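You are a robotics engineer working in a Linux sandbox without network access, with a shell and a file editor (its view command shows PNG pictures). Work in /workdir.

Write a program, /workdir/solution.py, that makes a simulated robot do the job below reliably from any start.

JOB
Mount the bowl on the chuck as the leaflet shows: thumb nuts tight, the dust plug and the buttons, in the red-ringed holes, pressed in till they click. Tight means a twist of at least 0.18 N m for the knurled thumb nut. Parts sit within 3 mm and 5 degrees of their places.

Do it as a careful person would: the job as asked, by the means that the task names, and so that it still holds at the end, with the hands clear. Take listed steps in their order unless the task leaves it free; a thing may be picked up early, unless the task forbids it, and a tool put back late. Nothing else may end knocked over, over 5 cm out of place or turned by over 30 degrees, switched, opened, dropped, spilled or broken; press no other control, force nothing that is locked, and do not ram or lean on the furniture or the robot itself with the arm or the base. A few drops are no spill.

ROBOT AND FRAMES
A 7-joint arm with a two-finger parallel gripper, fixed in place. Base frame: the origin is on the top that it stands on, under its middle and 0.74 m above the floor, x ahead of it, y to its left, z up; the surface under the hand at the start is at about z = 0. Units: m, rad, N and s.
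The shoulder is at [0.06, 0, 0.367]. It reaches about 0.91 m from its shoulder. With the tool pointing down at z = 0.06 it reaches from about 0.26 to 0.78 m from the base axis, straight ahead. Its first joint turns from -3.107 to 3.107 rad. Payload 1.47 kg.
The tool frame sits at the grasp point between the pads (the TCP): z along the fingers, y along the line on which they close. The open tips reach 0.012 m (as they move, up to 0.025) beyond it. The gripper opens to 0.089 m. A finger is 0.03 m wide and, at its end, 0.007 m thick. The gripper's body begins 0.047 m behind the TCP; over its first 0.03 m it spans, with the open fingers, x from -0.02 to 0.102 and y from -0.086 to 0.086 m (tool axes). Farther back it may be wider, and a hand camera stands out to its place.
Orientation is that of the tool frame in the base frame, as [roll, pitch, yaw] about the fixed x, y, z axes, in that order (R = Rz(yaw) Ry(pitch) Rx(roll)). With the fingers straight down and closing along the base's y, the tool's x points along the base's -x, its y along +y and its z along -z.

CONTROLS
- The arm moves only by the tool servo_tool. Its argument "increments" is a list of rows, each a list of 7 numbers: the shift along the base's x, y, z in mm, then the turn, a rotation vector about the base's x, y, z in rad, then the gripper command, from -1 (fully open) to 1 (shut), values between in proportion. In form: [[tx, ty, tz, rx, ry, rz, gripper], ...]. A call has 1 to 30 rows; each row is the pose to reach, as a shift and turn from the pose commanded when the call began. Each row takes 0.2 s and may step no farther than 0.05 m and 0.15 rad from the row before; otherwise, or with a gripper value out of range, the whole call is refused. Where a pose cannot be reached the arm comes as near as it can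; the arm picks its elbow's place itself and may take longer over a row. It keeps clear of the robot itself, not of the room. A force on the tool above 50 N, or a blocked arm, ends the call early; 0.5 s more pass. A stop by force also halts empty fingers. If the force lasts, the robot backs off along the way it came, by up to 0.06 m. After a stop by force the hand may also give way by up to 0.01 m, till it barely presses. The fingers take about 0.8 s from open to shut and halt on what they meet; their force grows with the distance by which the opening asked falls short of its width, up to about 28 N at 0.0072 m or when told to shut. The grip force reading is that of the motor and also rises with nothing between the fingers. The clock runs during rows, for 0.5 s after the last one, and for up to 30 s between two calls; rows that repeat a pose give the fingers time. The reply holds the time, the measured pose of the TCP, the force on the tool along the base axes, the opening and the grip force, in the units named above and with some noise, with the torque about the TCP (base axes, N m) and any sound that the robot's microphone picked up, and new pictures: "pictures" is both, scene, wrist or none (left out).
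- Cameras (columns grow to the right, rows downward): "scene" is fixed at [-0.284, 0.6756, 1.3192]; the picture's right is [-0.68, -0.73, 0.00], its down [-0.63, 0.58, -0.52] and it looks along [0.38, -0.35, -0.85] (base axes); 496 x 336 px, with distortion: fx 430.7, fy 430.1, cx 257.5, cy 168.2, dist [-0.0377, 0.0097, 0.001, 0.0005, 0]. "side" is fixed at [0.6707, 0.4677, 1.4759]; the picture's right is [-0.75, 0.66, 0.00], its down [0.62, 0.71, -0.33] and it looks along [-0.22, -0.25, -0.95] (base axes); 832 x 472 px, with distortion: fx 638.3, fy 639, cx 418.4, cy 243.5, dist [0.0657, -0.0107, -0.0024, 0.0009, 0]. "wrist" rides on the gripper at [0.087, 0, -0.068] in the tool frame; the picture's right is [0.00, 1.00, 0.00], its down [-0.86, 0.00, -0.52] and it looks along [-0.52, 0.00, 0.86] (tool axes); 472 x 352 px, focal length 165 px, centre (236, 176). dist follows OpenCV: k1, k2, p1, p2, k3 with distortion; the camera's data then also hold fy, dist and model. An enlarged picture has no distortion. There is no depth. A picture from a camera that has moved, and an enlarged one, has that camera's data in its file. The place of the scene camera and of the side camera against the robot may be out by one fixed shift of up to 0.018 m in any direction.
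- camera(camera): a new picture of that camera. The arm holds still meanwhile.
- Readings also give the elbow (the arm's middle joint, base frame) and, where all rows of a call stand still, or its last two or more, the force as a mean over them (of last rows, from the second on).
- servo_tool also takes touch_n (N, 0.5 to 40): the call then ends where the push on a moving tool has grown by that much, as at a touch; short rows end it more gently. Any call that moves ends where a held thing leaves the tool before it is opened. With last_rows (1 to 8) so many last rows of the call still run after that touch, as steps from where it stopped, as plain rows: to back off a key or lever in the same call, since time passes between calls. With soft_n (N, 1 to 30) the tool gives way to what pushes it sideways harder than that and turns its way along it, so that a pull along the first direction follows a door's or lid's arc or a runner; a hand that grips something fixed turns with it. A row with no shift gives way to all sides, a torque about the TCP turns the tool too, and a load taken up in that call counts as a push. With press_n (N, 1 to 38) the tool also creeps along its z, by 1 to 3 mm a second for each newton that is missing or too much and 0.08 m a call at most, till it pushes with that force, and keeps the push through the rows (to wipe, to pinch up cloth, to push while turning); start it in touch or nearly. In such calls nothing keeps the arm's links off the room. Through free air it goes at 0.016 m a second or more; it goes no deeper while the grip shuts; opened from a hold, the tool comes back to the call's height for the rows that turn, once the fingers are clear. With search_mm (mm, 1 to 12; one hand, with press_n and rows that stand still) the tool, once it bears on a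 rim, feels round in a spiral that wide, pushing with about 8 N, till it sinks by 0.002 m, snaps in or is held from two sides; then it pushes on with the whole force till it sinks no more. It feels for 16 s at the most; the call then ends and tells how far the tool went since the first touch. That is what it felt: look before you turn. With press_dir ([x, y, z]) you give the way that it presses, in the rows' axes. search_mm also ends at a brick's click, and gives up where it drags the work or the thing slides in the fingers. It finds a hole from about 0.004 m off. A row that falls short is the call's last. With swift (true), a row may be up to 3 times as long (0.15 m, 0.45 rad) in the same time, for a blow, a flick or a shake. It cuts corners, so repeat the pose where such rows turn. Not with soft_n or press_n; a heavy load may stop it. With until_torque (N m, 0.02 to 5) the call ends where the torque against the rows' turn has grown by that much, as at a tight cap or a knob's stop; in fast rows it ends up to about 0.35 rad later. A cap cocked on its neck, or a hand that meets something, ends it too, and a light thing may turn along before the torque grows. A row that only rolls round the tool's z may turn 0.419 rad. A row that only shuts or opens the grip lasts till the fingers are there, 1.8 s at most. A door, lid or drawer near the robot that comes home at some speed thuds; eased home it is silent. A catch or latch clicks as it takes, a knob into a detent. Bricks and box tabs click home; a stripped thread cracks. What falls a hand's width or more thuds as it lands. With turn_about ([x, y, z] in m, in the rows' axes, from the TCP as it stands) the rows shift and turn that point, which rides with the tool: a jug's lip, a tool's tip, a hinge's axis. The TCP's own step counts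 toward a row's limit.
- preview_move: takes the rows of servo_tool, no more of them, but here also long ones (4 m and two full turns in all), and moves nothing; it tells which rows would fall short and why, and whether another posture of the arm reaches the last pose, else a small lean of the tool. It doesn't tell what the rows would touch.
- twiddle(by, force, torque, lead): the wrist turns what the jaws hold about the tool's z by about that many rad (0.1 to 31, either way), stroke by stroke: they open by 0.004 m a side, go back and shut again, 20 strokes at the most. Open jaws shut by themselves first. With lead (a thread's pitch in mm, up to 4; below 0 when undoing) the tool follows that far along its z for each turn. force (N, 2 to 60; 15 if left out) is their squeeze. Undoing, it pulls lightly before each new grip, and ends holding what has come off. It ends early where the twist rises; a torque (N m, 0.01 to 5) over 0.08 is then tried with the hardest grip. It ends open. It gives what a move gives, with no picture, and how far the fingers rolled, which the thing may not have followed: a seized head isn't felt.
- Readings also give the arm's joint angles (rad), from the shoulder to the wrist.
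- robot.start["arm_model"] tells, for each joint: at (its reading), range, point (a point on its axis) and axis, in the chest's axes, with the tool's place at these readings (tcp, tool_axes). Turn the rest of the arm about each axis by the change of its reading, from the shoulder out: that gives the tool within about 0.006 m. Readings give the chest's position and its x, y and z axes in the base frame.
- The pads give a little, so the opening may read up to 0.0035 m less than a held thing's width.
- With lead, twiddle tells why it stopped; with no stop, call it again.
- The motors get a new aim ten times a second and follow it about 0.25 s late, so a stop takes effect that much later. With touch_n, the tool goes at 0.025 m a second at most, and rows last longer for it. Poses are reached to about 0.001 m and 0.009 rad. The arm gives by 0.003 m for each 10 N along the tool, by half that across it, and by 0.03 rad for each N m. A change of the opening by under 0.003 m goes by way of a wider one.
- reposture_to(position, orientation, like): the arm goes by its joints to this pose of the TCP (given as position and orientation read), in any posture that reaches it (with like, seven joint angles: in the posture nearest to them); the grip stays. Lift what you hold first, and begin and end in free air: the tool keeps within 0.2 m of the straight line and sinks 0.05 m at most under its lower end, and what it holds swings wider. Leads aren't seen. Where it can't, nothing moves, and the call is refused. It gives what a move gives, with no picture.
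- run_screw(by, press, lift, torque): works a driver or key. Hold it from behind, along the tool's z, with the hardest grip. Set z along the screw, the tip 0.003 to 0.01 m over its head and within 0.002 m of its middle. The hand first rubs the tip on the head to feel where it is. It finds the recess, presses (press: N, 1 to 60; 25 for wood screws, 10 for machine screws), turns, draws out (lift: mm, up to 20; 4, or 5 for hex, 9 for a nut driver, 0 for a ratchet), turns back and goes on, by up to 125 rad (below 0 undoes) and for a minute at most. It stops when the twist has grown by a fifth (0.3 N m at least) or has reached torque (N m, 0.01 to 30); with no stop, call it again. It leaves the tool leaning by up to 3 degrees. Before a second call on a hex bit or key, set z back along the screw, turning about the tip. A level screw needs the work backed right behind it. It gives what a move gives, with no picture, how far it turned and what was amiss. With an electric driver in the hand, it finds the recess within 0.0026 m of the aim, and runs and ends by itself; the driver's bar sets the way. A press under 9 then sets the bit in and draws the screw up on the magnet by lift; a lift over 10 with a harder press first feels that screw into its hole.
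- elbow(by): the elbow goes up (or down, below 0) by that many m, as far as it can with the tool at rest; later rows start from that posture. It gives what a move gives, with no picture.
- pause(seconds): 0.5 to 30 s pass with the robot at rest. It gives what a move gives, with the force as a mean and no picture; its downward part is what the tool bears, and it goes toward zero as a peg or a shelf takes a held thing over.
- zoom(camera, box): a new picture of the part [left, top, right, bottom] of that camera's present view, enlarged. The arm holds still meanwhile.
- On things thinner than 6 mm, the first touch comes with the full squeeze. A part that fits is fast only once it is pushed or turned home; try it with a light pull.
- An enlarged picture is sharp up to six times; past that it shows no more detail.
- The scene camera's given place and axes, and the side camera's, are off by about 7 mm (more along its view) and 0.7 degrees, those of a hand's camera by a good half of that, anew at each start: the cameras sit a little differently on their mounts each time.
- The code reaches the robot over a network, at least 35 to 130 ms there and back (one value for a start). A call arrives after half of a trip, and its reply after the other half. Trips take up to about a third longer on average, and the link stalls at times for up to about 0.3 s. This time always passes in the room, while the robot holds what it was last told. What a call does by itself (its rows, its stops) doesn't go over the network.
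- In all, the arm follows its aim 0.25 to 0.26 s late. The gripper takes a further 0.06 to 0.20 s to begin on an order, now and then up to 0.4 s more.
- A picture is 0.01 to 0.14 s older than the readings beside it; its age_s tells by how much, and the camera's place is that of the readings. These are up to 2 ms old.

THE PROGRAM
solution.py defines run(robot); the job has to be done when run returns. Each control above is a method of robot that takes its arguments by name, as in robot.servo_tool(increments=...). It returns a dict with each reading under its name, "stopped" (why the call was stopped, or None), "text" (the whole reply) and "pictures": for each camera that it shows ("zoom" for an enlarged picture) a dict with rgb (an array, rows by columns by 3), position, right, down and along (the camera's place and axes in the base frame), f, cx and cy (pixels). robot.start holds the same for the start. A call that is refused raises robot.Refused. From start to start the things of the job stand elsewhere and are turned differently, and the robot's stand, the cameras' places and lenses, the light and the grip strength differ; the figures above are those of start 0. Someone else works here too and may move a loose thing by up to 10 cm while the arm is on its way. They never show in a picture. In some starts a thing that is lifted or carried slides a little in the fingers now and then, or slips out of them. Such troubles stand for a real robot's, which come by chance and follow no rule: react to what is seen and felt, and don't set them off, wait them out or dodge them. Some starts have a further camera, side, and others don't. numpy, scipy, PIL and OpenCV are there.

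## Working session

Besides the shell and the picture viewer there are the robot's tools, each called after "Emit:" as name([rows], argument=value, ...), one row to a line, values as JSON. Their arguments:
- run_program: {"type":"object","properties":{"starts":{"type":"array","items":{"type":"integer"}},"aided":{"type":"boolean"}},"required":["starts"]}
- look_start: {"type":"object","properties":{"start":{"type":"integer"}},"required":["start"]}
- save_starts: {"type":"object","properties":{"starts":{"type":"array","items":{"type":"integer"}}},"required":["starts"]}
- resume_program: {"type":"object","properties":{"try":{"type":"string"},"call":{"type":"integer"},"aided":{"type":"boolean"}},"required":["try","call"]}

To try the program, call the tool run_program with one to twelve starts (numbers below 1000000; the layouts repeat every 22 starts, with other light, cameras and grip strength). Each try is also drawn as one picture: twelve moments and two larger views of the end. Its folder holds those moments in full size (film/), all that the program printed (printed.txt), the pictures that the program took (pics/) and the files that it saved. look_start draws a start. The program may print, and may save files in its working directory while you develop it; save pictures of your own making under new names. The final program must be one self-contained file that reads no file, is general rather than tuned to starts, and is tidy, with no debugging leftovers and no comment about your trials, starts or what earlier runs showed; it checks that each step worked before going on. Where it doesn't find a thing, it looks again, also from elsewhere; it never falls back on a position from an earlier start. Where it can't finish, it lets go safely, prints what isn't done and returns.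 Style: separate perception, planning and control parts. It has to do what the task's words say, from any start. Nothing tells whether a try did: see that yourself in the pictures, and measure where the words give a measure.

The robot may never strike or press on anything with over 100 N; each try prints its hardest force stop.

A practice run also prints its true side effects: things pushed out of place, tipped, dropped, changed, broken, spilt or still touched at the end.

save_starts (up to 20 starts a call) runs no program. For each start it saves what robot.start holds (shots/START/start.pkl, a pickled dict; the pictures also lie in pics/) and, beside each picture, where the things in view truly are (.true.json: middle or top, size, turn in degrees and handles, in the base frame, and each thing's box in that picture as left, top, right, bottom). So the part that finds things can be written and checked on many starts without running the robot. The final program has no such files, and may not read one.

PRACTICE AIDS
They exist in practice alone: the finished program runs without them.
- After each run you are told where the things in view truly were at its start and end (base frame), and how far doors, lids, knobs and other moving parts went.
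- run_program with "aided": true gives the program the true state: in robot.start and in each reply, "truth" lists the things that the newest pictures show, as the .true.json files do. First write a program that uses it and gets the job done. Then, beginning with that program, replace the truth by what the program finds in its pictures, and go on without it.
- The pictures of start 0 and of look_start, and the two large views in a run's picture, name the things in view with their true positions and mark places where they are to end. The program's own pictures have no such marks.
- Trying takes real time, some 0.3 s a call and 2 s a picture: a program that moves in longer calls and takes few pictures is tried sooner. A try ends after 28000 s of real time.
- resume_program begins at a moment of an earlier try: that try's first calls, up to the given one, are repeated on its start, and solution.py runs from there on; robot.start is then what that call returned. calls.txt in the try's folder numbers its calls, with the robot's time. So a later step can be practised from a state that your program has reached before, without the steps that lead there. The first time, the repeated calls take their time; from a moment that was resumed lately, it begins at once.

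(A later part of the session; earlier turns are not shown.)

```bash
cd /workdir && cat src/d_arm.py && cat src/b_view.py
```

```text
# =============================================================================
# Control: the arm's motions, the hand camera, and the steps of the job
# =============================================================================

class Setback(Exception):
    """A step went wrong in a way that calls for a new look and another try."""


class NoHold(Setback):
    """A part cannot be grasped the way it lies."""


class Stuck(Exception):
    """The job cannot go on."""


class Arm:
    """The robot's controls in terms of tool poses and gripper openings.

    `tool` is the measured pose, and `aim` the commanded one, from which the rows of a call count."""

    def __init__(self, robot):
        self.robot = robot
        self.chain = Chain(robot.start)
        self.asked_opening = FULL_OPENING
        self.clicks = 0
        self.note(robot.start)
        self.aim = self.tool

    def note(self, reply):
        self.tool = pose(reply["position"], Rotation.from_euler("xyz", reply["orientation"]).as_rotvec())
        self.posture = np.array(reply["joint angles"])
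        self.opening, self.force = reply["grip_width"], np.linalg.norm(reply["force"])
        self.clicks += any(sound in str(reply.get("heard")) for sound in ("snap", "click"))
        return reply

    def _arrived(self, reply, goal):
        """Notes the reply to a move, and tells whether the tool got to its goal."""
        self.note(reply)
        miss = np.linalg.norm(pose_gap(self.tool, goal)[0])
        self.aim = self.tool if reply["stopped"] or miss > 0.003 else goal
        return not reply["stopped"] and miss < 0.006

    def _rows(self, tools):
        command = float(np.clip(1 - 2 * self.asked_opening / FULL_OPENING, -1, 1))
        gaps = [pose_gap(self.aim, tool) for tool in tools]
        return [[*map(float, 1000 * move), *map(float, turn), command] for move, turn in gaps]

    def _servo(self, tools, **options):
        return self.robot.servo_tool(increments=self._rows(tools), **options)

    def can_pass(self, tools):
        """Asks the robot whether it can pass these poses, which differ by shifts alone."""
        legs = [np.linspace(first, second, 6)[1:] for first, second in zip([self.aim, *tools], tools)]
        return "would fall short" not in self.robot.preview_move(increments=self._rows(np.concatenate(legs)))["text"]

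    def move(self, goal, step=0.03, **options):
        """Moves the tool in a straight line; tells whether it got there without being stopped."""
        start, (move, turn) = self.aim, pose_gap(self.aim, goal)
        count = int(max(np.linalg.norm(move) / step, np.linalg.norm(turn) / 0.12)) + 1
        tools = [pose(start[:3, 3] + share * move, share * turn) @ shift(*-start[:3, 3]) @ start
                 for share in np.arange(1, count + 1) / count]
        calls = [tools[first:first + 30] for first in range(0, count, 30)]
        return all(self._arrived(self._servo(rows, **options), rows[-1]) for rows in calls)

    def rise_to(self, height, step=0.01):
        return self.tool[2, 3] > height or self.move(shift(z=height - self.tool[2, 3]) @ self.aim, step)

    def swing(self, posture, halvings=3):
        """Goes to a posture by the joints, in shorter legs if need be; tells whether it got there."""
        tool = self.chain.tool_poses(posture)[0]
        angles = Rotation.from_matrix(tool[:3, :3]).as_euler("xyz")
        try:
            reply = self.robot.reposture_to(position=tool[:3, 3].tolist(), orientation=angles.tolist(),
                                            like=posture.tolist())
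        except self.robot.Refused:
            if not halvings:
                return self.move(tool)
            return all(self.swing(stop, halvings - 1) for stop in ((self.posture + posture) / 2, posture))
        return self._arrived(reply, tool)

    def open_to(self, opening):
        if opening != self.asked_opening:
            self.asked_opening = opening
            self.note(self._servo([self.aim] * (1 if opening else 2)))

    def shut(self):
        self.open_to(0.0)

    def holds(self, width):
        return width - 0.0045 < self.opening < width + 0.002

    def feel_for_hole(self, force, search_mm):
        """Feels round in a spiral till what the tool holds sinks, and presses that down."""
        self.note(self._servo([self.aim] * 5, press_n=force, press_dir=[0, 0, -1], search_mm=search_mm))
        self.aim = self.tool

    def twiddle(self, lead, squeeze, torque):
        """Turns what is between the fingers clockwise for a while.

        Gives the twist at which it would turn no farther: 0 if it still turns, None if the arm gave up."""
        stopped = self.note(self.robot.twiddle(by=31, lead=1000 * lead, force=squeeze, torque=torque))["stopped"]
        self.aim, self.asked_opening = self.tool, self.opening
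        if not stopped:
            return 0.0
        slipped_at = re.search(r"at about ([\d.]+) N m", stopped)
        return float(slipped_at[1]) if slipped_at else torque if "torque" in stopped else None


class Eye:
    """The hand camera. Its pose is reckoned from the tool's, and corrected by its seat on the hand."""

    def __init__(self, robot, arm):
        self.robot, self.arm = robot, arm
        self.lens = View(robot.start["pictures"]["wrist"])
        self.mount = np.linalg.inv(arm.tool) @ self.lens.given
        self.seat = np.eye(4)

    def _take(self, centre, zoom):
        half = self.lens.size / 2 / zoom
        centre = np.clip(centre, half, self.lens.size - half)
        reply = self.robot.zoom(camera="wrist", box=np.r_[centre - half, centre + half].tolist())
        view = View(reply["pictures"]["zoom"], self.lens)
        view.given = self.arm.tool @ self.mount
        view.hand = [apply(self.arm.tool, piece) for piece in hand_pieces(self.arm.opening)]
        return self.corrected(view)

    def corrected(self, view):
        view.frame = view.given @ self.seat
        view.hidden = view.silhouette([solid.outline() for solid in STAND] + view.hand)
        return view

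    def halves(self):
        """The two halves of the view ahead of the fingers."""
        return [self._take((x, 0), 1.68) for x in (0, self.lens.size[0])]

    def close_up(self, point, radius):
        """A picture that just shows this much round a point."""
        frame = self.arm.tool @ self.mount @ self.seat
        distance = np.linalg.norm(point - frame[:3, 3])
        zoom = self.lens.size[1] / 2 / self.lens.focal[0] * distance / radius
        return self._take(self.lens.project(point, frame), np.clip(zoom, 1, 6))


# =============================================================================
# Perception: pictures, the table, the chuck and the loose parts
# =============================================================================

PURPLE = np.array([0.13, 0.09])  # log(red / green) and log(blue / green) of the table in white light
GLARE = 212                      # pixel value from which on a colour is washed out


class View:
    """One picture with its camera, and its colours as they would be in white light.

    `like` is an earlier view by the same camera, which tells its colour cast and brightness.
    Pixel coordinates count from the picture's corner, not from the first pixel's middle."""

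    def __init__(self, picture, like=None):
        rgb = np.asarray(picture["rgb"], np.uint8)
        self.focal = np.array([picture["f"], picture.get("fy", picture["f"])], float)
        self.centre = np.array([picture["cx"], picture["cy"]], float)
        if picture.get("dist") is not None:
            lens = np.diag([*self.focal, 1])
            lens[:2, 2] = self.centre - 0.5
            rgb = cv2.undistort(rgb, lens, np.array(picture["dist"], float))
        axes = np.array([picture["right"], picture["down"], picture["along"]], float).T
        self.given = pose(picture["position"], Rotation.from_matrix(axes).as_rotvec())
        self.frame = self.given
        self.rgb = rgb
        self.size = np.array(rgb.shape[1::-1])
        logs = np.log(cv2.GaussianBlur(rgb.astype(np.float32), (0, 0), 1.0) + 4)
        tint, light = logs[..., [0, 2]] - logs[..., 1:2], logs.mean(2)
        if like is None:
            purple = (tint.sum(2) > 0.14) & (np.abs(tint - PURPLE).max(2) < 0.2) & (light > 3.6)
            self.cast, self.level = np.median(tint[purple], 0) - PURPLE if purple.any() else np.zeros(2), 4.4
        else:
            self.cast, self.level = like.cast, like.level
        red, blue = np.moveaxis(tint - self.cast.astype(np.float32), -1, 0)
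        purplish = red + 0.5 * blue > 0.085
        self.table = purplish & (blue > -0.1) & (red > 0.05) & (red < 0.36)
        if self.table.mean() > 0.1:
            self.level = np.median(light[self.table])
        self.light = light - self.level
        self.lit_table = self.table & (self.light > -0.8)
        grey = ~purplish & (blue > -0.27) & (red > -0.12)
        yellow, brass = (blue < -0.33) & (red < 0.3 - 0.6 * blue), red < -0.36 * blue
        self.surfaces = {
            "black": grey & (self.light < -0.28),
            "steel": grey & (self.light > -0.28),
            "red": (red > 0.5) & ~yellow,
            "brass": yellow & brass | (rgb[..., :2].min(2) > GLARE),
            "wood": yellow & ~brass & (red < 0.4),
            "cherry": yellow & ~brass & (red > 0.37),
        }
        self.red, self.blue = red, blue
        self.hand = []
        self.hidden = np.zeros(light.shape, bool)

    def likeness(self, surface):
        """How much each pixel looks like the surface, from 0 to 1. In the shade, brass looks like wood."""
        shaded = self.surfaces["wood"] | self.surfaces["cherry"] if surface == "brass" else False
        return np.maximum(self.surfaces[surface], 0.8 * shaded)

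    @property
    def position(self):
        return self.frame[:3, 3]

    def project(self, points, frame=None):
        frame = self.frame if frame is None else frame
        local = (np.asarray(points, float) - frame[:3, 3]) @ frame[:3, :3]
        return self.centre + self.focal * local[..., :2] / np.maximum(local[..., 2:], 1e-3)

    def rays(self, pixels):
        flat = (np.asarray(pixels, float) - self.centre) / self.focal
        return flat @ self.frame[:3, :2].T + self.frame[:3, 2]

    def on_level(self, pixels, height):
        """Where the pixels' rays meet the level plane at this height."""
        rays = self.rays(pixels)
        return self.position + rays * (height - self.position[2]) / np.minimum(rays[..., 2:], -1e-6)

    def depth(self, points):
        return (points - self.position) @ self.frame[:3, 2]

    def pixel_size(self, point):
        """The width of a pixel at this point."""
        return self.depth(point) / self.focal[0]

    def shows(self, point, border=0.0):
        pixel = self.project(point)
        return self.depth(point) > 0.02 and (pixel > border).all() and (pixel < self.size - border).all()

    def silhouette(self, pieces):
        """The mask of pixels that these convex sets of points cover."""
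        outlines = [self.project(piece[self.depth(piece) > 0.015]) - 0.5 for piece in pieces]
        return fill(self.table.shape, outlines) > 0.5

    def sample(self, image, points, outside=0.0):
        """The image's values where a two-dimensional array of points shows."""
        pixels = np.clip(self.project(points) - 0.5, -1e4, 1e4).astype(np.float32)
        return cv2.remap(image.astype(np.float32), pixels, None, cv2.INTER_LINEAR, borderValue=outside)


def fill(shape, outlines):
    """A picture that is 1 within the convex hulls of the given sets of pixels, else 0."""
    canvas = np.zeros(shape, np.uint8)
    for outline in outlines:
        if len(outline) > 2:
            hull = cv2.convexHull(np.round(np.clip(outline, -2e4, 2e4) * 16).astype(np.int32))
            cv2.fillConvexPoly(canvas, hull, 1, cv2.LINE_8, 4)
    return canvas.astype(np.float32)


def peak_offset(scores, row, column):
    """The fraction of a cell, as (columns, rows), by which the scores' true peak lies off this cell."""
    around = np.pad(scores, 1, "reflect")[row:row + 3, column:column + 3]
    return np.array([(a - c) / (2 * (a - 2 * b + c) - 1e-9) for a, b, c in (around[1], around[:, 1])])


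def level_grid(frame, half, step):
    """A square array of points in the frame's xy plane; rows follow y, columns x."""
    ticks = np.arange(-round(half / step), round(half / step) + 1) * step
    x, y = np.meshgrid(ticks, ticks)
    return apply(frame, np.stack([x, y, np.zeros_like(x)], -1))


def blobs(mask, least=1):
    """The connected parts of a mask that have at least so many pixels."""
    count, labels, stats, _ = cv2.connectedComponentsWithStats(mask.astype(np.uint8))
    return [labels == label for label in range(1, count) if stats[label, cv2.CC_STAT_AREA] >= least]


def opened(mask, size):
    kernel = cv2.getStructuringElement(cv2.MORPH_ELLIPSE, (size, size))
    return cv2.morphologyEx(mask.astype(np.uint8), cv2.MORPH_OPEN, kernel) > 0


def widened(mask, pixels):
    return cv2.dilate(mask.astype(np.uint8), np.ones((2 * pixels + 1, 2 * pixels + 1))) > 0


class TableMap:
    """Where the pictures have shown the bare table top, and the outline that this gives."""

    STEP = 0.005

    def __init__(self, views):
        self.points = level_grid(shift(0.2, 0), 1.0, self.STEP)
        self.bare = np.zeros(self.points.shape[:2], bool)
        for view in views:
            self.note(view)
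        patches = self.points[np.any(blobs(self.bare, 400), 0)][:, :2].astype(np.float32)
        self.outline = cv2.boxPoints(cv2.minAreaRect(patches)).astype(float)

    def note(self, view):
        self.bare |= opened(view.sample(view.table, self.points) > 0.5, 5)

    def edges(self):
        """The outline's sides as (outward normal, offset)."""
        sides = []
        for first, second in zip(self.outline, np.roll(self.outline, 1, 0)):
            normal = (first + second) / 2 - self.outline.mean(0)
            normal /= np.linalg.norm(normal)
            sides.append((normal, normal @ first))
        return sides

    def walls(self):
        """The sides that must not be crossed: all but the one at which the robot stands."""
        return sorted(self.edges(), key=lambda side: side[1] - side[0] @ ARM_FOOT)[1:]

    def inside(self, points):
        """How far within the outline the points lie."""
        return np.min([offset - np.asarray(points)[..., :2] @ normal for normal, offset in self.edges()], 0)
```

```bash
cd /workdir && cat src/b_view2.py
```

```text
def spots(view, image, frame, radius, leeway, least=0.6, bore=0.0):
    """Round spots, or rings with a bore, in which the image is higher than around them, in the frame's xy plane.

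    Gives (likeness, middle) of those within the leeway of the frame's origin, the best first."""
    step, margin = radius / 8, 13
    points = level_grid(frame, leeway + margin * step, step)
    ticks = np.arange(-margin, margin + 1)
    outward = np.hypot(*np.meshgrid(ticks, ticks))
    disc = np.clip((9 - outward) / 2, 0, 1) - np.clip((bore / step + 1 - outward) / 2, 0, 1) * (bore > 0)
    likeness = cv2.matchTemplate(view.sample(image, points), disc.astype(np.float32), cv2.TM_CCOEFF_NORMED)
    shown = view.sample(~view.hidden, points) > 0.99
    shown = cv2.erode(shown.astype(np.uint8), np.ones((19, 19)))[margin:-margin, margin:-margin] > 0
    peaks = (likeness == cv2.dilate(likeness, np.ones((9, 9)))) & (likeness > least) & shown
    found = []
    for row, column in np.argwhere(peaks[1:-1, 1:-1]) + 1:
        offset = peak_offset(likeness, row, column) * step
        found.append((likeness[row, column], points[row + margin, column + margin] + frame[:3, :2] @ offset))
    return sorted(found, key=lambda spot: -spot[0])


def find_chuck(views, table):
    """The rough middle of the chuck's round wooden board, or None."""
    points = table.points + BOARD_TOP * UP
    seen = np.sum([view.sample(~view.hidden, points) for view in views], 0)
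    wood = np.sum([view.sample(view.surfaces["wood"], points) for view in views], 0)
    wood = wood / np.maximum(seen, 1) * (table.inside(points) > 0)
    radius = np.linalg.norm(level_grid(shift(), 0.16, table.STEP), axis=-1)
    board, around = (radius > 0.07) & (radius < 0.12), (radius > 0.13) & (radius < 0.15)
    score = cv2.filter2D(wood, -1, board / board.sum() - around / around.sum())
    return points[np.unravel_index(score.argmax(), score.shape)][:2] if score.max() > 0.55 else None


def calibrate(views, middle):
    """Fits the chuck's pose and the hand camera's seat to the screw heads on the chuck's board.

    Gives the chuck's frame (x along a slide) and the correction of the camera, or None."""
    sightings = []
    for view in views:
        metal = view.rgb[..., 2].astype(float) - view.rgb[..., 0]
        for _, point in spots(view, metal, shift(*middle, BOARD_TOP), SCREW_HEAD, 0.13, 0.7):
            if abs(np.linalg.norm(point[:2] - middle) - SCREW_CIRCLE) < 0.016:
                sightings.append((view, view.project(point), bearing(point[:2] - middle)))
    if len(sightings) < 10:
        return None
    angles = np.array([angle for *_, angle in sightings])
    first = np.angle(np.exp(4j * angles).sum()) / 4
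    quarters = np.round((angles - first) / (np.pi / 2)) * np.pi / 2

    def misfit(values):
        seat = pose(values[:3], values[3:6])
        heads = np.c_[values[6:8] + polar(SCREW_CIRCLE, values[9] + quarters), np.full(len(angles), values[8])]
        errors = [view.project(head, view.given @ seat) - pixel for (view, pixel, _), head in zip(sightings, heads)]
        return np.r_[np.ravel(errors), values[:6] * 10, (values[8] - BOARD_TOP) * 100]

    fit = least_squares(misfit, [0, 0, 0, 0, 0, 0, *middle, BOARD_TOP, first], loss="cauchy", f_scale=0.5,
                        x_scale=0.001)
    errors = np.linalg.norm(fit.fun[:2 * len(angles)].reshape(-1, 2), axis=1)
    if (errors < 0.8).sum() < 10:
        return None
    return shift(*fit.x[6:8]) @ spin(fit.x[9] - np.pi / 4), pose(fit.x[:3], fit.x[3:6])


def find_leaflet(views, table):
    """The frame of the leaflet's front foot, or None: paper that hides the table, with bare table round it."""
    paper = np.any([view.sample(view.surfaces["steel"] & ~view.hidden, table.points) > 0.5 for view in views], 0)
    on_table = table.inside(table.points) > 0
    evidence = np.where(table.bare, -1.0, np.where(paper, 1.0, 0.5) * on_table).astype(np.float32)
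    grid, best = level_grid(shift(), 0.28, table.STEP), (0.6, None)
    for heading in np.radians(np.arange(0, 360, 2)):
        depth, across, _ = np.moveaxis(np.abs(apply(spin(-heading) @ shift(*-polar(0.08, heading)), grid)), -1, 0)
        front = apply(spin(-heading), grid)[..., 0] < 0.08
        card = (depth < 0.08) & (across < LEAFLET_WIDTH / 2 - 0.005)
        around = (depth < 0.1) & (across < LEAFLET_WIDTH / 2 + 0.015) & front & ~card
        score = cv2.filter2D(evidence, -1, 0.7 * card / card.sum() - 0.3 * around / around.sum())
        score[(table.points[..., :2] - ARM_FOOT) @ polar(1, heading) < 0.3] = -1
        if score.max() > best[0]:
            best = score.max(), shift(*table.points[np.unravel_index(score.argmax(), score.shape)]) @ spin(heading)
    return best[1]


Fit = collections.namedtuple("Fit", "thing area match")


def fit_silhouette(views, guess, stance, headings, leeway, step):
    """Fits a thing's outline to the views, trying each heading at all places near the guess.

    The fit's match is 1 where all that the outline covers has the thing's colour, and -1 on the bare table;
    its area is the match times the outline's area."""
    kind = guess.kind
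    centre = guess.spot[:3, 3] + UP * min(kind.height, 0.03) / 2
    half = np.hypot(kind.radius, kind.height / 2) + 0.7 * kind.height
    points = level_grid(shift(*centre), half + leeway, step)
    size, fits = 2 * round(half / step) + 1, []
    maps = [view.sample((view.likeness(kind.surface) - view.lit_table) * ~view.hidden, points) for view in views]
    for heading in headings:
        trial = Thing(kind, shift(*guess.spot[:3, 3]) @ spin(heading), stance)
        shadows = [fill((size, size), [(view.on_level(view.project(piece), centre[2]) - centre)[:, :2] / step
                                       + size // 2 for piece in trial.pieces()]) for view in views]
        score = sum(cv2.matchTemplate(weights, shadow, cv2.TM_CCORR) for weights, shadow in zip(maps, shadows))
        score = cv2.GaussianBlur(score, (0, 0), 1.0)
        row, column = np.unravel_index(score.argmax(), score.shape)
        trial.spot = shift(*((column, row) + peak_offset(score, row, column) - (len(score) - 1) / 2) * step) @ trial.spot
        fits.append(Fit(trial, score.max() * step ** 2, score.max() / sum(shadow.sum() for shadow in shadows)))
    return max(fits, key=lambda fit: fit.area)


def measure(views, guess, leeway, fine=True):
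    """Finds the place and the stance of a thing near the guess; gives a Thing and its match."""
    kind, step = guess.kind, guess.kind.radius / 25
    circle = np.radians(np.arange(0, 360, 10))
    fits = [fit_silhouette(views, guess, "upright", [0] if kind.is_round else circle, leeway, step)]
    if kind.topples:
        lying = fit_silhouette(views, guess, "lying", circle[::2], leeway, step)
        fits += [lying, fit_silhouette(views, lying.thing, "lying", [lying.thing.heading + np.pi], 0.005, step)]
        if kind is not NUT:
            fits.append(fit_silhouette(views, guess, "inverted", [0], leeway, step))

    def refined(fit):
        for spread in (0.17, 0.04) if fine else (0.09,):
            thing = fit.thing
            turns = np.zeros(1) if kind.is_round and thing.stance != "lying" else np.linspace(-spread, spread, 7)
            fit = fit_silhouette(views, thing, thing.stance, thing.heading + turns, 6 * step,
                                 min(step / 2, 0.0005) if fine else step)
        return fit

    most = max(fit.area for fit in fits)
    thing, _, match = max((refined(fit) for fit in fits if fit.area >= most - 0.1 * abs(most)), key=lambda fit: fit.area)
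    if kind is NUT and thing.stance == "upright" and fine:
        top = thing.spot @ shift(z=NUT.height)
        bores = [(view, bore) for view in views for _, bore in spots(view, -view.light, top, NUT_BORE, 0.009, 0.6)[:1]]
        thing.askew = any(np.linalg.norm(bore - top[:3, 3]) > 0.0032 for _, bore in bores)
        if not thing.askew and any(shows_cone(view, bore) for view, bore in bores):
            thing, _, match = refined(Fit(replace(thing, stance="inverted"), 0, 0))
    thing.blur = min(view.pixel_size(thing.middle) for view in views)
    return thing, match


def shows_cone(view, bore):
    """Whether a standing nut has its cone up: the flat round its bore then ends early, in an edge or at the table."""
    def around(radius, angles):
        return bore + np.c_[polar(radius, angles), np.zeros(len(angles))]

    circle, behind = np.radians(np.arange(0, 360, 10)), bearing(bore - view.position) + np.linspace(-0.5, 0.5, 9)
    inner, outer = view.sample(view.light, [around(NUT_FOOT - 0.001, circle), around(NUT_FOOT + 0.001, circle)])
    return np.median(np.abs(inner - outer)) > 0.18 or view.sample(view.table, [around(0.011, behind)]).mean() > 0.3


def detect(view, table, masked):
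    """The loose things that a view shows on the table, outside the masked pixels."""
    things = []
    for kind in KINDS:
        mask = view.surfaces[kind.surface]
        if kind is BUTTON:
            mask = mask | view.surfaces["steel"]
        mask = opened(mask & ~masked, 3)
        count, labels, stats, centres = cv2.connectedComponentsWithStats(mask.astype(np.uint8))
        for label in range(1, count):
            area, pixel = stats[label, cv2.CC_STAT_AREA], centres[label] + 0.5
            point = view.on_level(pixel, kind.height / 2)
            if area < 12 or table.inside(point) < 0.005 or not 0.3 < area / disc_area(view, point, kind) < 4:
                continue
            thing = Thing(kind, shift(*point[:2]), blur=view.pixel_size(point))
            expected, blob = view.silhouette(thing.pieces()).sum(), labels == label
            rim = widened(blob, 4) & ~widened(blob, 2)
            if not (0.4 if kind.topples else 0.6) < area / expected < 2.2 or view.table[rim].mean() < 0.35:
                continue
            if kind is BUTTON and np.median(view.light[blob]) > -0.2:
                continue
            if not view.shows(point, min(0.8 * kind.radius, 0.03) / thing.blur):
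                continue
            if not kind.topples:
                thing, match = measure([view], thing, 0.04, fine=False)
                if match < 0.62:
                    continue
            things.append(thing)
    return things


def disc_area(view, point, kind):
    return np.pi * (0.8 * kind.radius / view.pixel_size(point)) ** 2


def red_rings(view, jaw, leeway):
    """The middles of the red rings that show on a jaw with about this frame."""
    redness = np.clip(view.red, 0.1, 0.6)
    rings = []
    for hole in RED_HOLES:
        found = spots(view, redness, jaw @ shift(*hole), RING_RADIUS, leeway, bore=HOLE_RADIUS + 0.0005)
        rings.append(found[0][1] if found else None)
    return rings


def shows_mounted(view, seat):
    """Whether the view shows a round part on its seat. A button is known by the steel cap in its top."""
    if seat.kind is BUTTON:
        return bool(spots(view, view.light, seat.frame @ shift(z=BUTTON.height), BUTTON_CAP, 0.005, 0.7))
    fit = fit_silhouette([view], seat, "upright", [0], 0.008, seat.kind.radius / 40)
    return fit.match > 0.7 and np.linalg.norm(fit.thing.middle - seat.middle) < 0.004


class Scene:
    """What is known of the table and of all that stands on it."""

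    def __init__(self, table, fixed):
        self.table, self.fixed = table, fixed
        self.things, self.mounted = [], []

    def solids(self, without=None):
        others = [thing for thing in self.things + self.mounted if thing is not without]
        return self.fixed + [solid for thing in others for solid in thing.solids()]

    def loose(self, kind):
        return [thing for thing in self.things if thing.kind is kind]

    def note(self, view):
        """Forgets the things whose place the view shows bare, and adds those that it shows."""
        self.table.note(view)
        self.things = [thing for thing in self.things if bare_share(view, thing) < 0.7]
        known = self.fixed + [solid for thing in self.mounted for solid in thing.solids()]
        masked = widened(view.hidden, 2) | view.silhouette([solid.outline() for solid in known])
        for new in detect(view, self.table, masked):
            same = [thing for thing in self.loose(new.kind)
                    if np.linalg.norm(thing.spot[:2, 3] - new.spot[:2, 3]) < max(0.018, 0.7 * new.kind.radius)]
            if not same:
                self.things.append(new)
            elif new.blur < same[0].blur:
                same[0].adopt(new)

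    def unseen(self):
        """A mask over the table's map: places not seen bare, with no known thing on them."""
        points = self.table.points
        mask = ~self.table.bare & (self.table.inside(points) > 0.01)
        mask &= np.linalg.norm(points[..., :2] - ARM_FOOT, axis=-1) < 0.92
        for solid in self.solids() + STAND:
            mask[mask] = solid.distance(points[mask]) > 0.012
        return opened(mask, 3)


def bare_share(view, thing):
    """How much of the thing's outline shows the bare table; 0 if the view can't tell."""
    if not view.shows(thing.middle, 5) or view.pixel_size(thing.middle) > thing.kind.radius / 4:
        return 0.0
    outline = view.silhouette(thing.pieces())
    return (view.lit_table & outline & ~view.hidden).sum() / max(outline.sum(), 1)


def slid(tool, amounts):
    """The motion of a part that slides between the pads: along the tool's x and z, and about its y."""
    return tool @ shift(amounts[0], 0, amounts[1]) @ PINCH @ pitch(amounts[2]) @ np.linalg.inv(tool @ PINCH)


def jaw_in_hand(view, tool, frame):
    """The frame of a held jaw, fitted to its red rings and the holes in its tongue; None if they don't show."""
    for sag in (0, 0.15, -0.15, 0.3, -0.3, 0.45, -0.45, 0.6, -0.6, 0.8, -0.8):
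        guess = slid(tool, (0, 0, sag)) @ frame
        marks = list(zip(RED_HOLES, red_rings(view, guess, 0.012)))
        for hole in JAW_HOLES[:2]:
            found = spots(view, -view.light, guess @ shift(*hole), HOLE_RADIUS, 0.008, 0.7)
            marks += [(hole, point) for _, point in found[:1]]
        marks = [(hole, view.project(point)) for hole, point in marks if point is not None]
        if len(marks) < 2:
            continue
        holes, pixels = map(np.array, zip(*marks))

        def misfit(amounts):
            errors = view.project(apply(slid(tool, amounts) @ frame, holes)) - pixels
            return np.r_[errors.ravel() * view.pixel_size(tool[:3, 3]), amounts * (0.3, 0.2, 0.003)]

        fit = least_squares(misfit, (0, 0, sag), x_scale=(0.001, 0.001, 0.02))
        if np.abs(fit.fun[:-3]).max() < 0.002:
            return slid(tool, fit.x) @ frame
    return None
```

```bash
cd /workdir && cat src/e_job.py
```

```text
class Handler:
    """Looks for parts, takes them and puts them down."""

    SURVEY_HEIGHT = 0.34

    def __init__(self, robot):
        self.arm = Arm(robot)
        self.eye = Eye(robot, self.arm)
        self.start_views = [View(picture) for picture in robot.start["pictures"].values()]
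        self.scene = Scene(TableMap(self.start_views), [cylinder(shift(), 1.5, 0, 0.27)])
        self.planner = Planner(self.arm.chain, self.scene)
        self.hold = self.taken = None

    # Getting about

    def travel(self, ways):
        """Goes to the beginning of the best way that can be got to and followed, and gives that way, or None."""
        arm, tried, blocked = self.arm, [], []
        for way in ways:
            if len(tried) == 8 or len(blocked) == 2:
                break
            if (any(Router.length(way.posture, posture) < 0.15 for posture in tried)
                    or any(np.abs(way.poses[0] - tool).max() < 0.4 for tool in blocked)):
                continue
            tried.append(way.posture)
            opening = min(arm.asked_opening, way.opening)
            balls = self.hold.balls() if self.hold else hand_balls(opening)
            route = self.planner.route(arm.posture, way.posture, balls)
            if not route:
                continue
            arm.open_to(opening)
            if not self.follow(route):
                blocked.append(way.poses[0])
                continue
            if not self.hold:
                arm.open_to(way.opening)
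            if len(way.poses) == 1 or arm.can_pass(way.poses[1:]):
                return way
            self.planner.spoilt.append(way.goal)
        return None

    def follow(self, route):
        """Passes the postures of a route; tells whether it could. Where the hand meets something, it goes back."""
        for posture in route:
            last = self.arm.posture
            arrived = self.arm.swing(posture)
            self.check_grip()
            if self.arm.force > 8:
                self.arm.swing(last)
                return False
            if not arrived:
                return False
        return True

    def check_grip(self):
        if self.hold and not self.arm.holds(self.hold.width):
            raise Setback(f"the {self.hold.kind.name} is not in the fingers")

    def go_to(self, tool):
        """Brings the open hand to a pose in free air; tells whether it could."""
        ways = self.planner.followable([Way(tool[None], 0)], self.arm.posture, hand_balls(FULL_OPENING))
        return self.travel(ways) is not None

    def face(self, point, distance, without=None, unlike=None):
        """Brings the camera to where it sees a point; tells whether it could."""
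        return self.travel(self.planner.viewpoints(point, distance, self.arm.posture, without, unlike)) is not None

    # Looking

    def survey(self, side=-1):
        """Sweeps the camera round over the table; gives the views."""
        views = []
        for azimuth in np.radians(np.arange(-125, 150, 25)):
            point = ARM_FOOT + polar(0.36, azimuth)
            tool = shift(*point, self.SURVEY_HEIGHT) @ tool_down(azimuth + side * np.pi / 2, 0.15)
            if self.scene.table.inside(point) > -0.03 and self.go_to(tool):
                views += self.eye.halves()
        return views

    def learn_scene(self):
        """Finds the table, the leaflet, the chuck and the loose things; gives the chuck's frame."""
        self.arm.rise_to(self.SURVEY_HEIGHT + 0.01, step=0.03)
        views = []
        for side in (-1, 1):
            views += self.survey(side)
            table = self.scene.table = TableMap(views)
            for view in self.start_views:
                table.note(view)
            middle, leaflet = find_chuck(views, table), find_leaflet(views, table)
            if middle is None or leaflet is None:
                continue
            self.scene.fixed = leaflet_solids(leaflet) + [cylinder(shift(*middle), BOARD_RADIUS, 0, STUD_TOP)]
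            views += self.circle(np.r_[middle, BOARD_TOP])
            fit = calibrate(views, middle)
            if fit is not None:
                chuck, self.eye.seat = fit
                views = [self.eye.corrected(view) for view in views]
                self.scene.table = TableMap(views)
                self.scene.fixed = leaflet_solids(leaflet) + chuck_solids(chuck)
                for view in views:
                    self.scene.note(view)
                return chuck
        raise Stuck("the chuck or the leaflet was not found")

    def circle(self, middle):
        """Views of the chuck with the hand turned many ways."""
        views, outward = [], bearing(middle[:2] - ARM_FOOT)
        for turn, tilt, ray, distance in ((-2.2, 0, 0.15, 0.3), (-1.1, 0.35, 0.15, 0.27), (0, 0, 0.15, 0.28),
                                          (1.1, -0.2, 0.15, 0.3), (2.2, 0.2, 0.15, 0.3), (2.8, 0, 0.15, 0.25)):
            if self.go_to(aimed_at(middle, outward + turn, tilt, ray, distance)):
                views.append(self.eye.close_up(middle, 0.16))
        return views

    def look_round(self, point, distance=0.28):
        if self.face(point, distance):
            self.scene.note(self.eye.close_up(point, 0.2))

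    def search(self, kind):
        """Looks for more parts of a kind: where the table is yet unseen, then all over it again."""
        for side in (None, 1, -1):
            if side is not None:
                self.scene.table.bare[:] = False
                for view in self.survey(side):
                    self.scene.note(view)
            points, looked = self.scene.table.points, np.zeros_like(self.scene.table.bare)
            for _ in range(12):
                if self.scene.loose(kind):
                    return
                depth = cv2.distanceTransform((self.scene.unseen() & ~looked).astype(np.uint8), cv2.DIST_L2, 3)
                if not depth.any():
                    break
                point = points[np.unravel_index(depth.argmax(), depth.shape)]
                looked |= np.linalg.norm(points - point, axis=-1) < 0.07
                self.look_round(point + 0.01 * UP)
        if not self.scene.loose(kind):
            raise Stuck(f"no further {kind.name} was found")

    def inspect(self, thing):
        """Looks at a part and its neighbours from two sides, and notes just how they stand."""
        kind, middle, wide, close, sight = thing.kind, thing.middle, [], [], None
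        for _ in range(2):
            if not self.face(middle, 0.17 + 0.8 * kind.radius, thing, sight):
                break
            wide.append(self.eye.close_up(middle, 0.13 + 0.5 * kind.radius))
            self.scene.note(wide[-1])
            if thing not in self.scene.things:
                raise Setback(f"the {kind.name} is not where it was")
            close.append(self.eye.close_up(thing.middle, 0.035 + kind.radius))
            sight = (middle - close[-1].position) / np.linalg.norm(middle - close[-1].position)
        if not close:
            raise Setback(f"the {kind.name} cannot be looked at")
        found, match = measure(close, thing, 0.015)
        if match < (0.4 if kind.topples else 0.7):
            self.scene.things.remove(thing)
            raise Setback(f"what was taken for a {kind.name} is none")
        thing.adopt(found)
        for other in self.scene.things:
            if other is not thing and other.blur > 0.0005 and np.linalg.norm(other.middle - thing.middle) < 0.1 + other.kind.radius:
                found, match = measure(wide, other, 0.012, fine=False)
                if match > (0.4 if other.kind.topples else 0.62):
                    other.adopt(found)

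    # Taking and leaving

    def take(self, thing, seat):
        """Takes an inspected part, for its seat or to put it down in a better way."""
        if thing.askew and thing.failures < 3:
            raise NoHold(f"the {thing.kind.name} stands askew")
        arm, ways = self.arm, self.planner.take(thing, seat, self.arm.posture)
        can_leave = functools.cache(lambda hold: hold.ends == "seated" or bool(self.planner.put_down(thing, hold, arm.posture)))
        way = self.travel(way for way in ways if can_leave(way.hold))
        if way is None:
            raise NoHold(f"the {thing.kind.name} cannot be reached")
        hover, near, goal, aside, away = way.poses
        if bare_share(self.eye.close_up(thing.middle, 0.035 + thing.kind.radius), thing) > 0.3:
            raise Setback(f"the {thing.kind.name} is not where it was")
        if not (arm.move(near, touch_n=5) and arm.move(goal, 0.005, touch_n=4)):
            arm.move(near, 0.01)
            arm.move(hover)
            self.planner.spoilt.append(goal)
            raise (NoHold if thing.failures % 2 else Setback)(f"the fingers could not get round the {thing.kind.name}")
        arm.shut()
        self.scene.things.remove(thing)
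        self.hold, self.taken = replace(way.hold, tool=way.hold.tool @ np.linalg.inv(goal) @ arm.tool), thing
        if not arm.holds(way.hold.width):
            self.hold = None
            arm.open_to(way.opening)
        arm.move(aside, 0.005)
        arm.move(away, 0.012)
        if self.hold is None:
            self.planner.spoilt.append(goal)
            raise Setback(f"the fingers did not close on the {thing.kind.name} as they should")
        self.check_grip()

    def jaw_has_slid(self):
        """Looks at a held jaw, and notes how it sits in the fingers if that has changed.

        The other parts hang straight, and how far they sank is felt when they land."""
        if self.hold.kind is not JAW or self.hold.hangs:
            return False
        tool = self.arm.tool
        frame = tool @ np.linalg.inv(self.hold.tool)
        found = jaw_in_hand(self.eye.close_up(frame[:3, 3], 1.1 * JAW.radius + 0.012), tool, frame)
        if found is None:
            self.hold = replace(self.hold, hangs=True)
            self.arm.rise_to(0.22)
            return True
        move, turn = pose_gap(frame, found)
        if np.linalg.norm(move) < 0.0012 and np.linalg.norm(turn) < 0.035:
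            return False
        self.hold = replace(self.hold, tool=np.linalg.inv(found) @ tool)
        return True

    def carry(self, plan):
        """Carries the held part to the beginning of the best of the planned ways; gives that way, or None."""
        self.jaw_has_slid()
        for _ in range(4):
            way = self.travel(plan())
            if way is None or not self.jaw_has_slid():
                break
        return way

    def put_down(self):
        """Puts the held part on a free spot of the table; gives it as it should then stand."""
        arm, thing = self.arm, self.taken
        if self.hold.ends == "seated":
            self.hold = replace(self.hold, ends="upright")
        way = self.carry(lambda: self.planner.put_down(thing, self.hold, arm.posture))
        if way is None:
            raise Stuck(f"there is no way to put the {thing.kind.name} down")
        _, near, goal, aside, away = way.poses
        if self.hold.hangs:
            self.lay_flat(way)
        elif arm.move(near, touch_n=4) and arm.move(shift(z=0.006) @ goal, 0.005, touch_n=3):
            arm.move(shift(z=-0.005) @ goal, 0.0005, touch_n=1.5)
        self.check_grip()
        self.let_go(way.opening)
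        moves = thing.moves + (way.thing.stance == thing.stance)
        placed = replace(way.thing, blur=0.002, failures=thing.failures, moves=moves)
        self.scene.things.append(placed)
        arm.move(aside, 0.008)
        arm.move(away)
        return placed

    def lay_flat(self, way):
        """Stands a hanging jaw on its far end and lowers the held end in an arc, so that its top comes up."""
        overhang = 1.05 * way.thing.frame[:3, :3] @ self.hold.overhang()
        for angle in np.radians([0, 20, 40, 60, 75, 90]):
            offset = overhang * (1 - np.sin(angle)) + np.linalg.norm(overhang) * np.cos(angle) * UP
            self.arm.move(shift(*offset) @ way.goal, 0.005, touch_n=8)

    def let_go(self, opening):
        self.arm.open_to(opening)
        self.hold = None

    def make_room(self, thing):
        """Pushes a part toward more room, or else takes away the part next to it."""
        arm = self.arm
        way = self.travel(self.planner.shoves(thing, arm.posture))
        if way is not None:
            _, near, start, end, aside, away = way.poses
            if arm.move(near, touch_n=5) and arm.move(start, 0.005, touch_n=3):
                arm.move(end, 0.003, touch_n=8)
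            arm.move(shift(*pose_gap(end, aside)[0]) @ arm.aim, 0.008)
            arm.rise_to(away[2, 3])
            return
        gaps = {other: np.linalg.norm(other.middle - thing.middle) - other.kind.radius - thing.kind.radius
                for other in self.scene.things if other is not thing and other.kind is not PEG_BOARD}
        other = min(gaps, key=lambda other: gaps[other] + 0.02 * other.failures, default=None)
        if other is not None and gaps[other] < 0.06:
            other.failures += 1
            self.inspect(other)
            self.take(other, None)
            self.put_down()

    def still_holds(self):
        """Whether the taken part is between the fingers at all, if perhaps turned."""
        self.hold = replace(self.hold, width=self.arm.opening) if self.hold and self.arm.opening > 0.002 else None
        return self.hold is not None

    def recover(self, thing, setback):
        """Empties the hand after a setback with a part, and looks again at where it happened."""
        thing.failures += 1
        place = thing.spot[:3, 3]
        while self.hold or setback:
            no_hold, setback = isinstance(setback, NoHold), None
            if self.hold and not self.still_holds():
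                place = self.arm.tool[:3, 3] * (1, 1, 0)
            with contextlib.suppress(Setback):
                self.arm.rise_to(0.2 if self.hold else 0.13)
                if self.hold:
                    place = self.put_down().spot[:3, 3]
                elif no_hold:
                    self.make_room(thing)
        self.look_round(place + 0.01 * UP)

    def stand_clear(self):
        """Sets down what the hand still holds, and lifts the hand."""
        with contextlib.suppress(Setback, Stuck):
            if self.still_holds():
                self.put_down()
        if self.still_holds():
            self.arm.move(shift(z=-lowest(self.arm.tool[None], self.hold.balls())[0]) @ self.arm.aim, 0.005, touch_n=3)
            self.let_go(self.hold.width + 0.01)
        self.arm.rise_to(0.3, 0.02)


class Job(Handler):
    """The leaflet's steps."""

    TWIST_ASKED, TWIST_ENOUGH = 0.25, 0.21      # for the thumb nuts, with a margin over 0.18 N m

    def run(self):
        self.chuck = self.learn_scene()
        self.seats = seats_on(self.chuck)
        self.clear_round_chuck()
        for seat in self.seats:
            if seat is self.seats_of(BUTTON)[0]:
                self.find_red_holes()
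            self.mount(seat)

    def seats_of(self, kind):
        return [seat for seat in self.seats if seat.kind is kind]

    def left_to_do(self):
        mounted = collections.Counter(seat.kind for seat in self.scene.mounted)
        return [f"{kind.name} ({kind.count - mounted[kind]})" for kind in PARTS if mounted[kind] < kind.count]

    def from_chuck(self, thing):
        return np.linalg.norm(thing.spot[:2, 3] - self.chuck[:2, 3])

    def clear_round_chuck(self):
        """Moves away the small parts that would be hard to get at once the jaws are on."""
        for thing in self.scene.loose(NUT) + self.scene.loose(BUTTON):
            if self.from_chuck(thing) > 0.2 or thing not in self.scene.things:
                continue
            try:
                self.inspect(thing)
                self.scene.mounted = self.seats[:-1]
                ways = self.planner.take(thing, self.seats_of(thing.kind)[0], self.arm.posture)
                self.scene.mounted = []
                if not ways or ways[0].cost > 4:
                    self.take(thing, None)
                    self.put_down()
            except Setback as setback:
                self.recover(thing, setback)

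    def mount(self, seat):
        """Finds a part for the seat, stands it up if need be, and makes it fast there."""
        kind, thing = seat.kind, None
        for _ in range(16):
            if not self.scene.loose(kind):
                self.search(kind)
            if thing not in self.scene.things:
                thing = min(self.scene.loose(kind), key=lambda thing: (thing.failures, self.from_chuck(thing)))
            try:
                self.inspect(thing)
                self.take(thing, seat)
                if self.hold.ends == "seated":
                    return self.fit(seat)
                thing = self.put_down()
            except Setback as setback:
                self.recover(thing, setback)
                thing = None
        raise Stuck(f"a {kind.name} could not be mounted")

    def fit(self, seat):
        """Brings the held part to its seat, makes it fast there, and checks that it is."""
        arm, kind, clicks = self.arm, seat.kind, self.arm.clicks
        for _ in range(2):
            way = self.carry(lambda: self.planner.seat(seat, [self.hold], arm.posture))
            if way is None:
                raise Setback(f"the {kind.name} cannot be brought over its seat")
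            if self.insert(kind, way.poses[2]):
                break
            self.planner.spoilt.append(way.goal)
            self.withdraw(way, 0.004)
        else:
            raise Setback(f"the {kind.name} does not go onto its seat")
        if kind is NUT:
            self.screw_down(seat, way)
        else:
            self.let_go(way.opening)
            self.withdraw(way)
        if kind.clicks and arm.clicks == clicks:
            self.press_home(seat)
        self.scene.mounted.append(seat)
        if kind is JAW:
            self.look_at_rings(seat)
        elif kind is not NUT and not self.is_seen_on(seat):
            self.scene.mounted.remove(seat)
            raise Setback(f"the {kind.name} is not on its seat")

    def withdraw(self, way, step=0.008):
        self.arm.move(shift(z=way.poses[-1][2, 3] - self.arm.aim[2, 3]) @ self.arm.aim, step)

    def insert(self, kind, goal):
        """Lowers the held part onto its stud or into its hole; tells whether it went in."""
        arm, clicks = self.arm, self.arm.clicks

        def left():
            self.check_grip()
            return arm.tool[2, 3] - goal[2, 3]

        if not arm.move(shift(z=kind.lead_in + 0.008) @ goal, 0.005, touch_n=4):
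            return False
        arm.move(shift(z=-0.004) @ goal, 0.001, touch_n=3)
        if kind is NUT:
            if left() > kind.lead_in - 0.001:
                arm.feel_for_hole(8, 3)
            return left() < kind.lead_in + 0.002
        within = 0.003 if kind is JAW else 0.55 * kind.lead_in
        for _ in range(2):
            if left() > within and arm.clicks == clicks:
                arm.feel_for_hole(8 if kind is BOWL else 12, 4)
            if kind.clicks and left() < kind.lead_in and arm.clicks == clicks:
                arm.move(shift(z=-0.008) @ goal, 0.001, touch_n=18)
        return left() < within or arm.clicks > clicks

    def screw_down(self, seat, way):
        """Turns the nut on its stud till it is tight, and feels whether it is down on its jaw."""
        arm = self.arm
        for _ in range(8):
            tight = self.tighten(way.goal)
            self.let_go(NUT.width + 0.008)
            self.withdraw(way)
            excess = self.press_top(seat, 3)
            if excess < -0.002:
                raise Setback("the thumb nut is not on its stud")
            if tight and excess < 0.0015:
                return
            self.planner.spoilt.append(way.goal)
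            way = self.travel(self.planner.seat(seat, holds_to_mount(NUT), arm.posture))
            if way is None:
                break
            arm.move(shift(z=excess) @ way.goal, 0.005, touch_n=4)
        raise Stuck("a thumb nut does not get tight on its jaw")

    def tighten(self, goal):
        """Turns the nut down, with the tool no lower than at the goal; tells whether it got tight."""
        arm = self.arm
        for squeeze in (15, 15, 15, 60, 60, 60):
            height = arm.tool[2, 3] - goal[2, 3]
            if height < -0.0005:
                arm.move(shift(z=-height) @ arm.aim, 0.005)
            twist = arm.twiddle(THREAD_PITCH if height > 0.001 else 0.0001, squeeze, self.TWIST_ASKED)
            if twist is None or twist >= self.TWIST_ENOUGH:
                return twist is not None
        return False

    def press_home(self, seat):
        """Presses on a part that is in its hole till it clicks, or is felt to be all the way down."""
        clicks = self.arm.clicks
        for force in (25, 35):
            excess = self.press_top(seat, force)
            if self.arm.clicks > clicks:
                return
        if excess > 0.001:
            raise Stuck(f"a {seat.kind.name} does not click home")

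    def press_top(self, seat, force):
        """Presses on a mounted part with the shut fingertips; gives how far it stands over its seat."""
        arm, top = self.arm, seat.frame[2, 3] + seat.kind.height
        arm.shut()
        goal = shift(*seat.frame[:2, 3], top + tip_reach(0)) @ tool_down(bearing(arm.tool[:, 0]))
        start = shift(z=arm.aim[2, 3] - goal[2, 3]) @ goal
        arm.move(start)
        if arm.move(shift(z=0.004) @ goal, 0.005, touch_n=4):
            arm.move(shift(z=-0.002 - 0.0004 * force) @ goal, 0.001, touch_n=force)
        excess = arm.tool[2, 3] - goal[2, 3]
        arm.move(start, 0.015)
        return excess

    def views_of(self, point, radius, without):
        """Pictures of a place on the chuck, each from another side, for as long as they are asked for."""
        sight = None
        for _ in range(3):
            if self.face(point, 0.12 + radius, without, sight):
                view = self.eye.close_up(point, radius)
                sight = (point - view.position) / np.linalg.norm(point - view.position)
                yield view

    def is_seen_on(self, seat):
        """Looks whether the part that was just let go is on its seat."""
        radius = 0.02 + seat.kind.radius
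        views = itertools.chain([self.eye.close_up(seat.middle, radius)], self.views_of(seat.middle, radius, seat))
        return any(shows_mounted(view, seat) for view in views)

    def look_at_rings(self, jaw):
        """The middles of the red rings of a jaw on its seat."""
        for view in self.views_of(apply(jaw.frame, RED_HOLES.mean(0)), 0.05, jaw):
            rings = red_rings(view, jaw.frame, 0.004)
            if all(ring is not None for ring in rings):
                return rings
        raise Stuck("a jaw's red rings are not where they belong")

    def find_red_holes(self):
        """Puts the buttons' seats into the red rings, and the bowl's in the middle of them."""
        rings = [ring for jaw in self.seats_of(JAW) for ring in self.look_at_rings(jaw)]
        for button, ring in zip(self.seats_of(BUTTON), rings):
            button.spot = shift(*ring - BUTTON_PIN * UP)
        self.seats_of(BOWL)[0].spot[:2, 3] = np.mean(rings, 0)[:2]


def run(robot):
    job = Job(robot)
    try:
        job.run()
    except (Stuck, robot.Refused) as trouble:
        print(f"Stopped, as {trouble}. Not mounted: {', '.join(job.left_to_do())}.")
    job.stand_clear()
```

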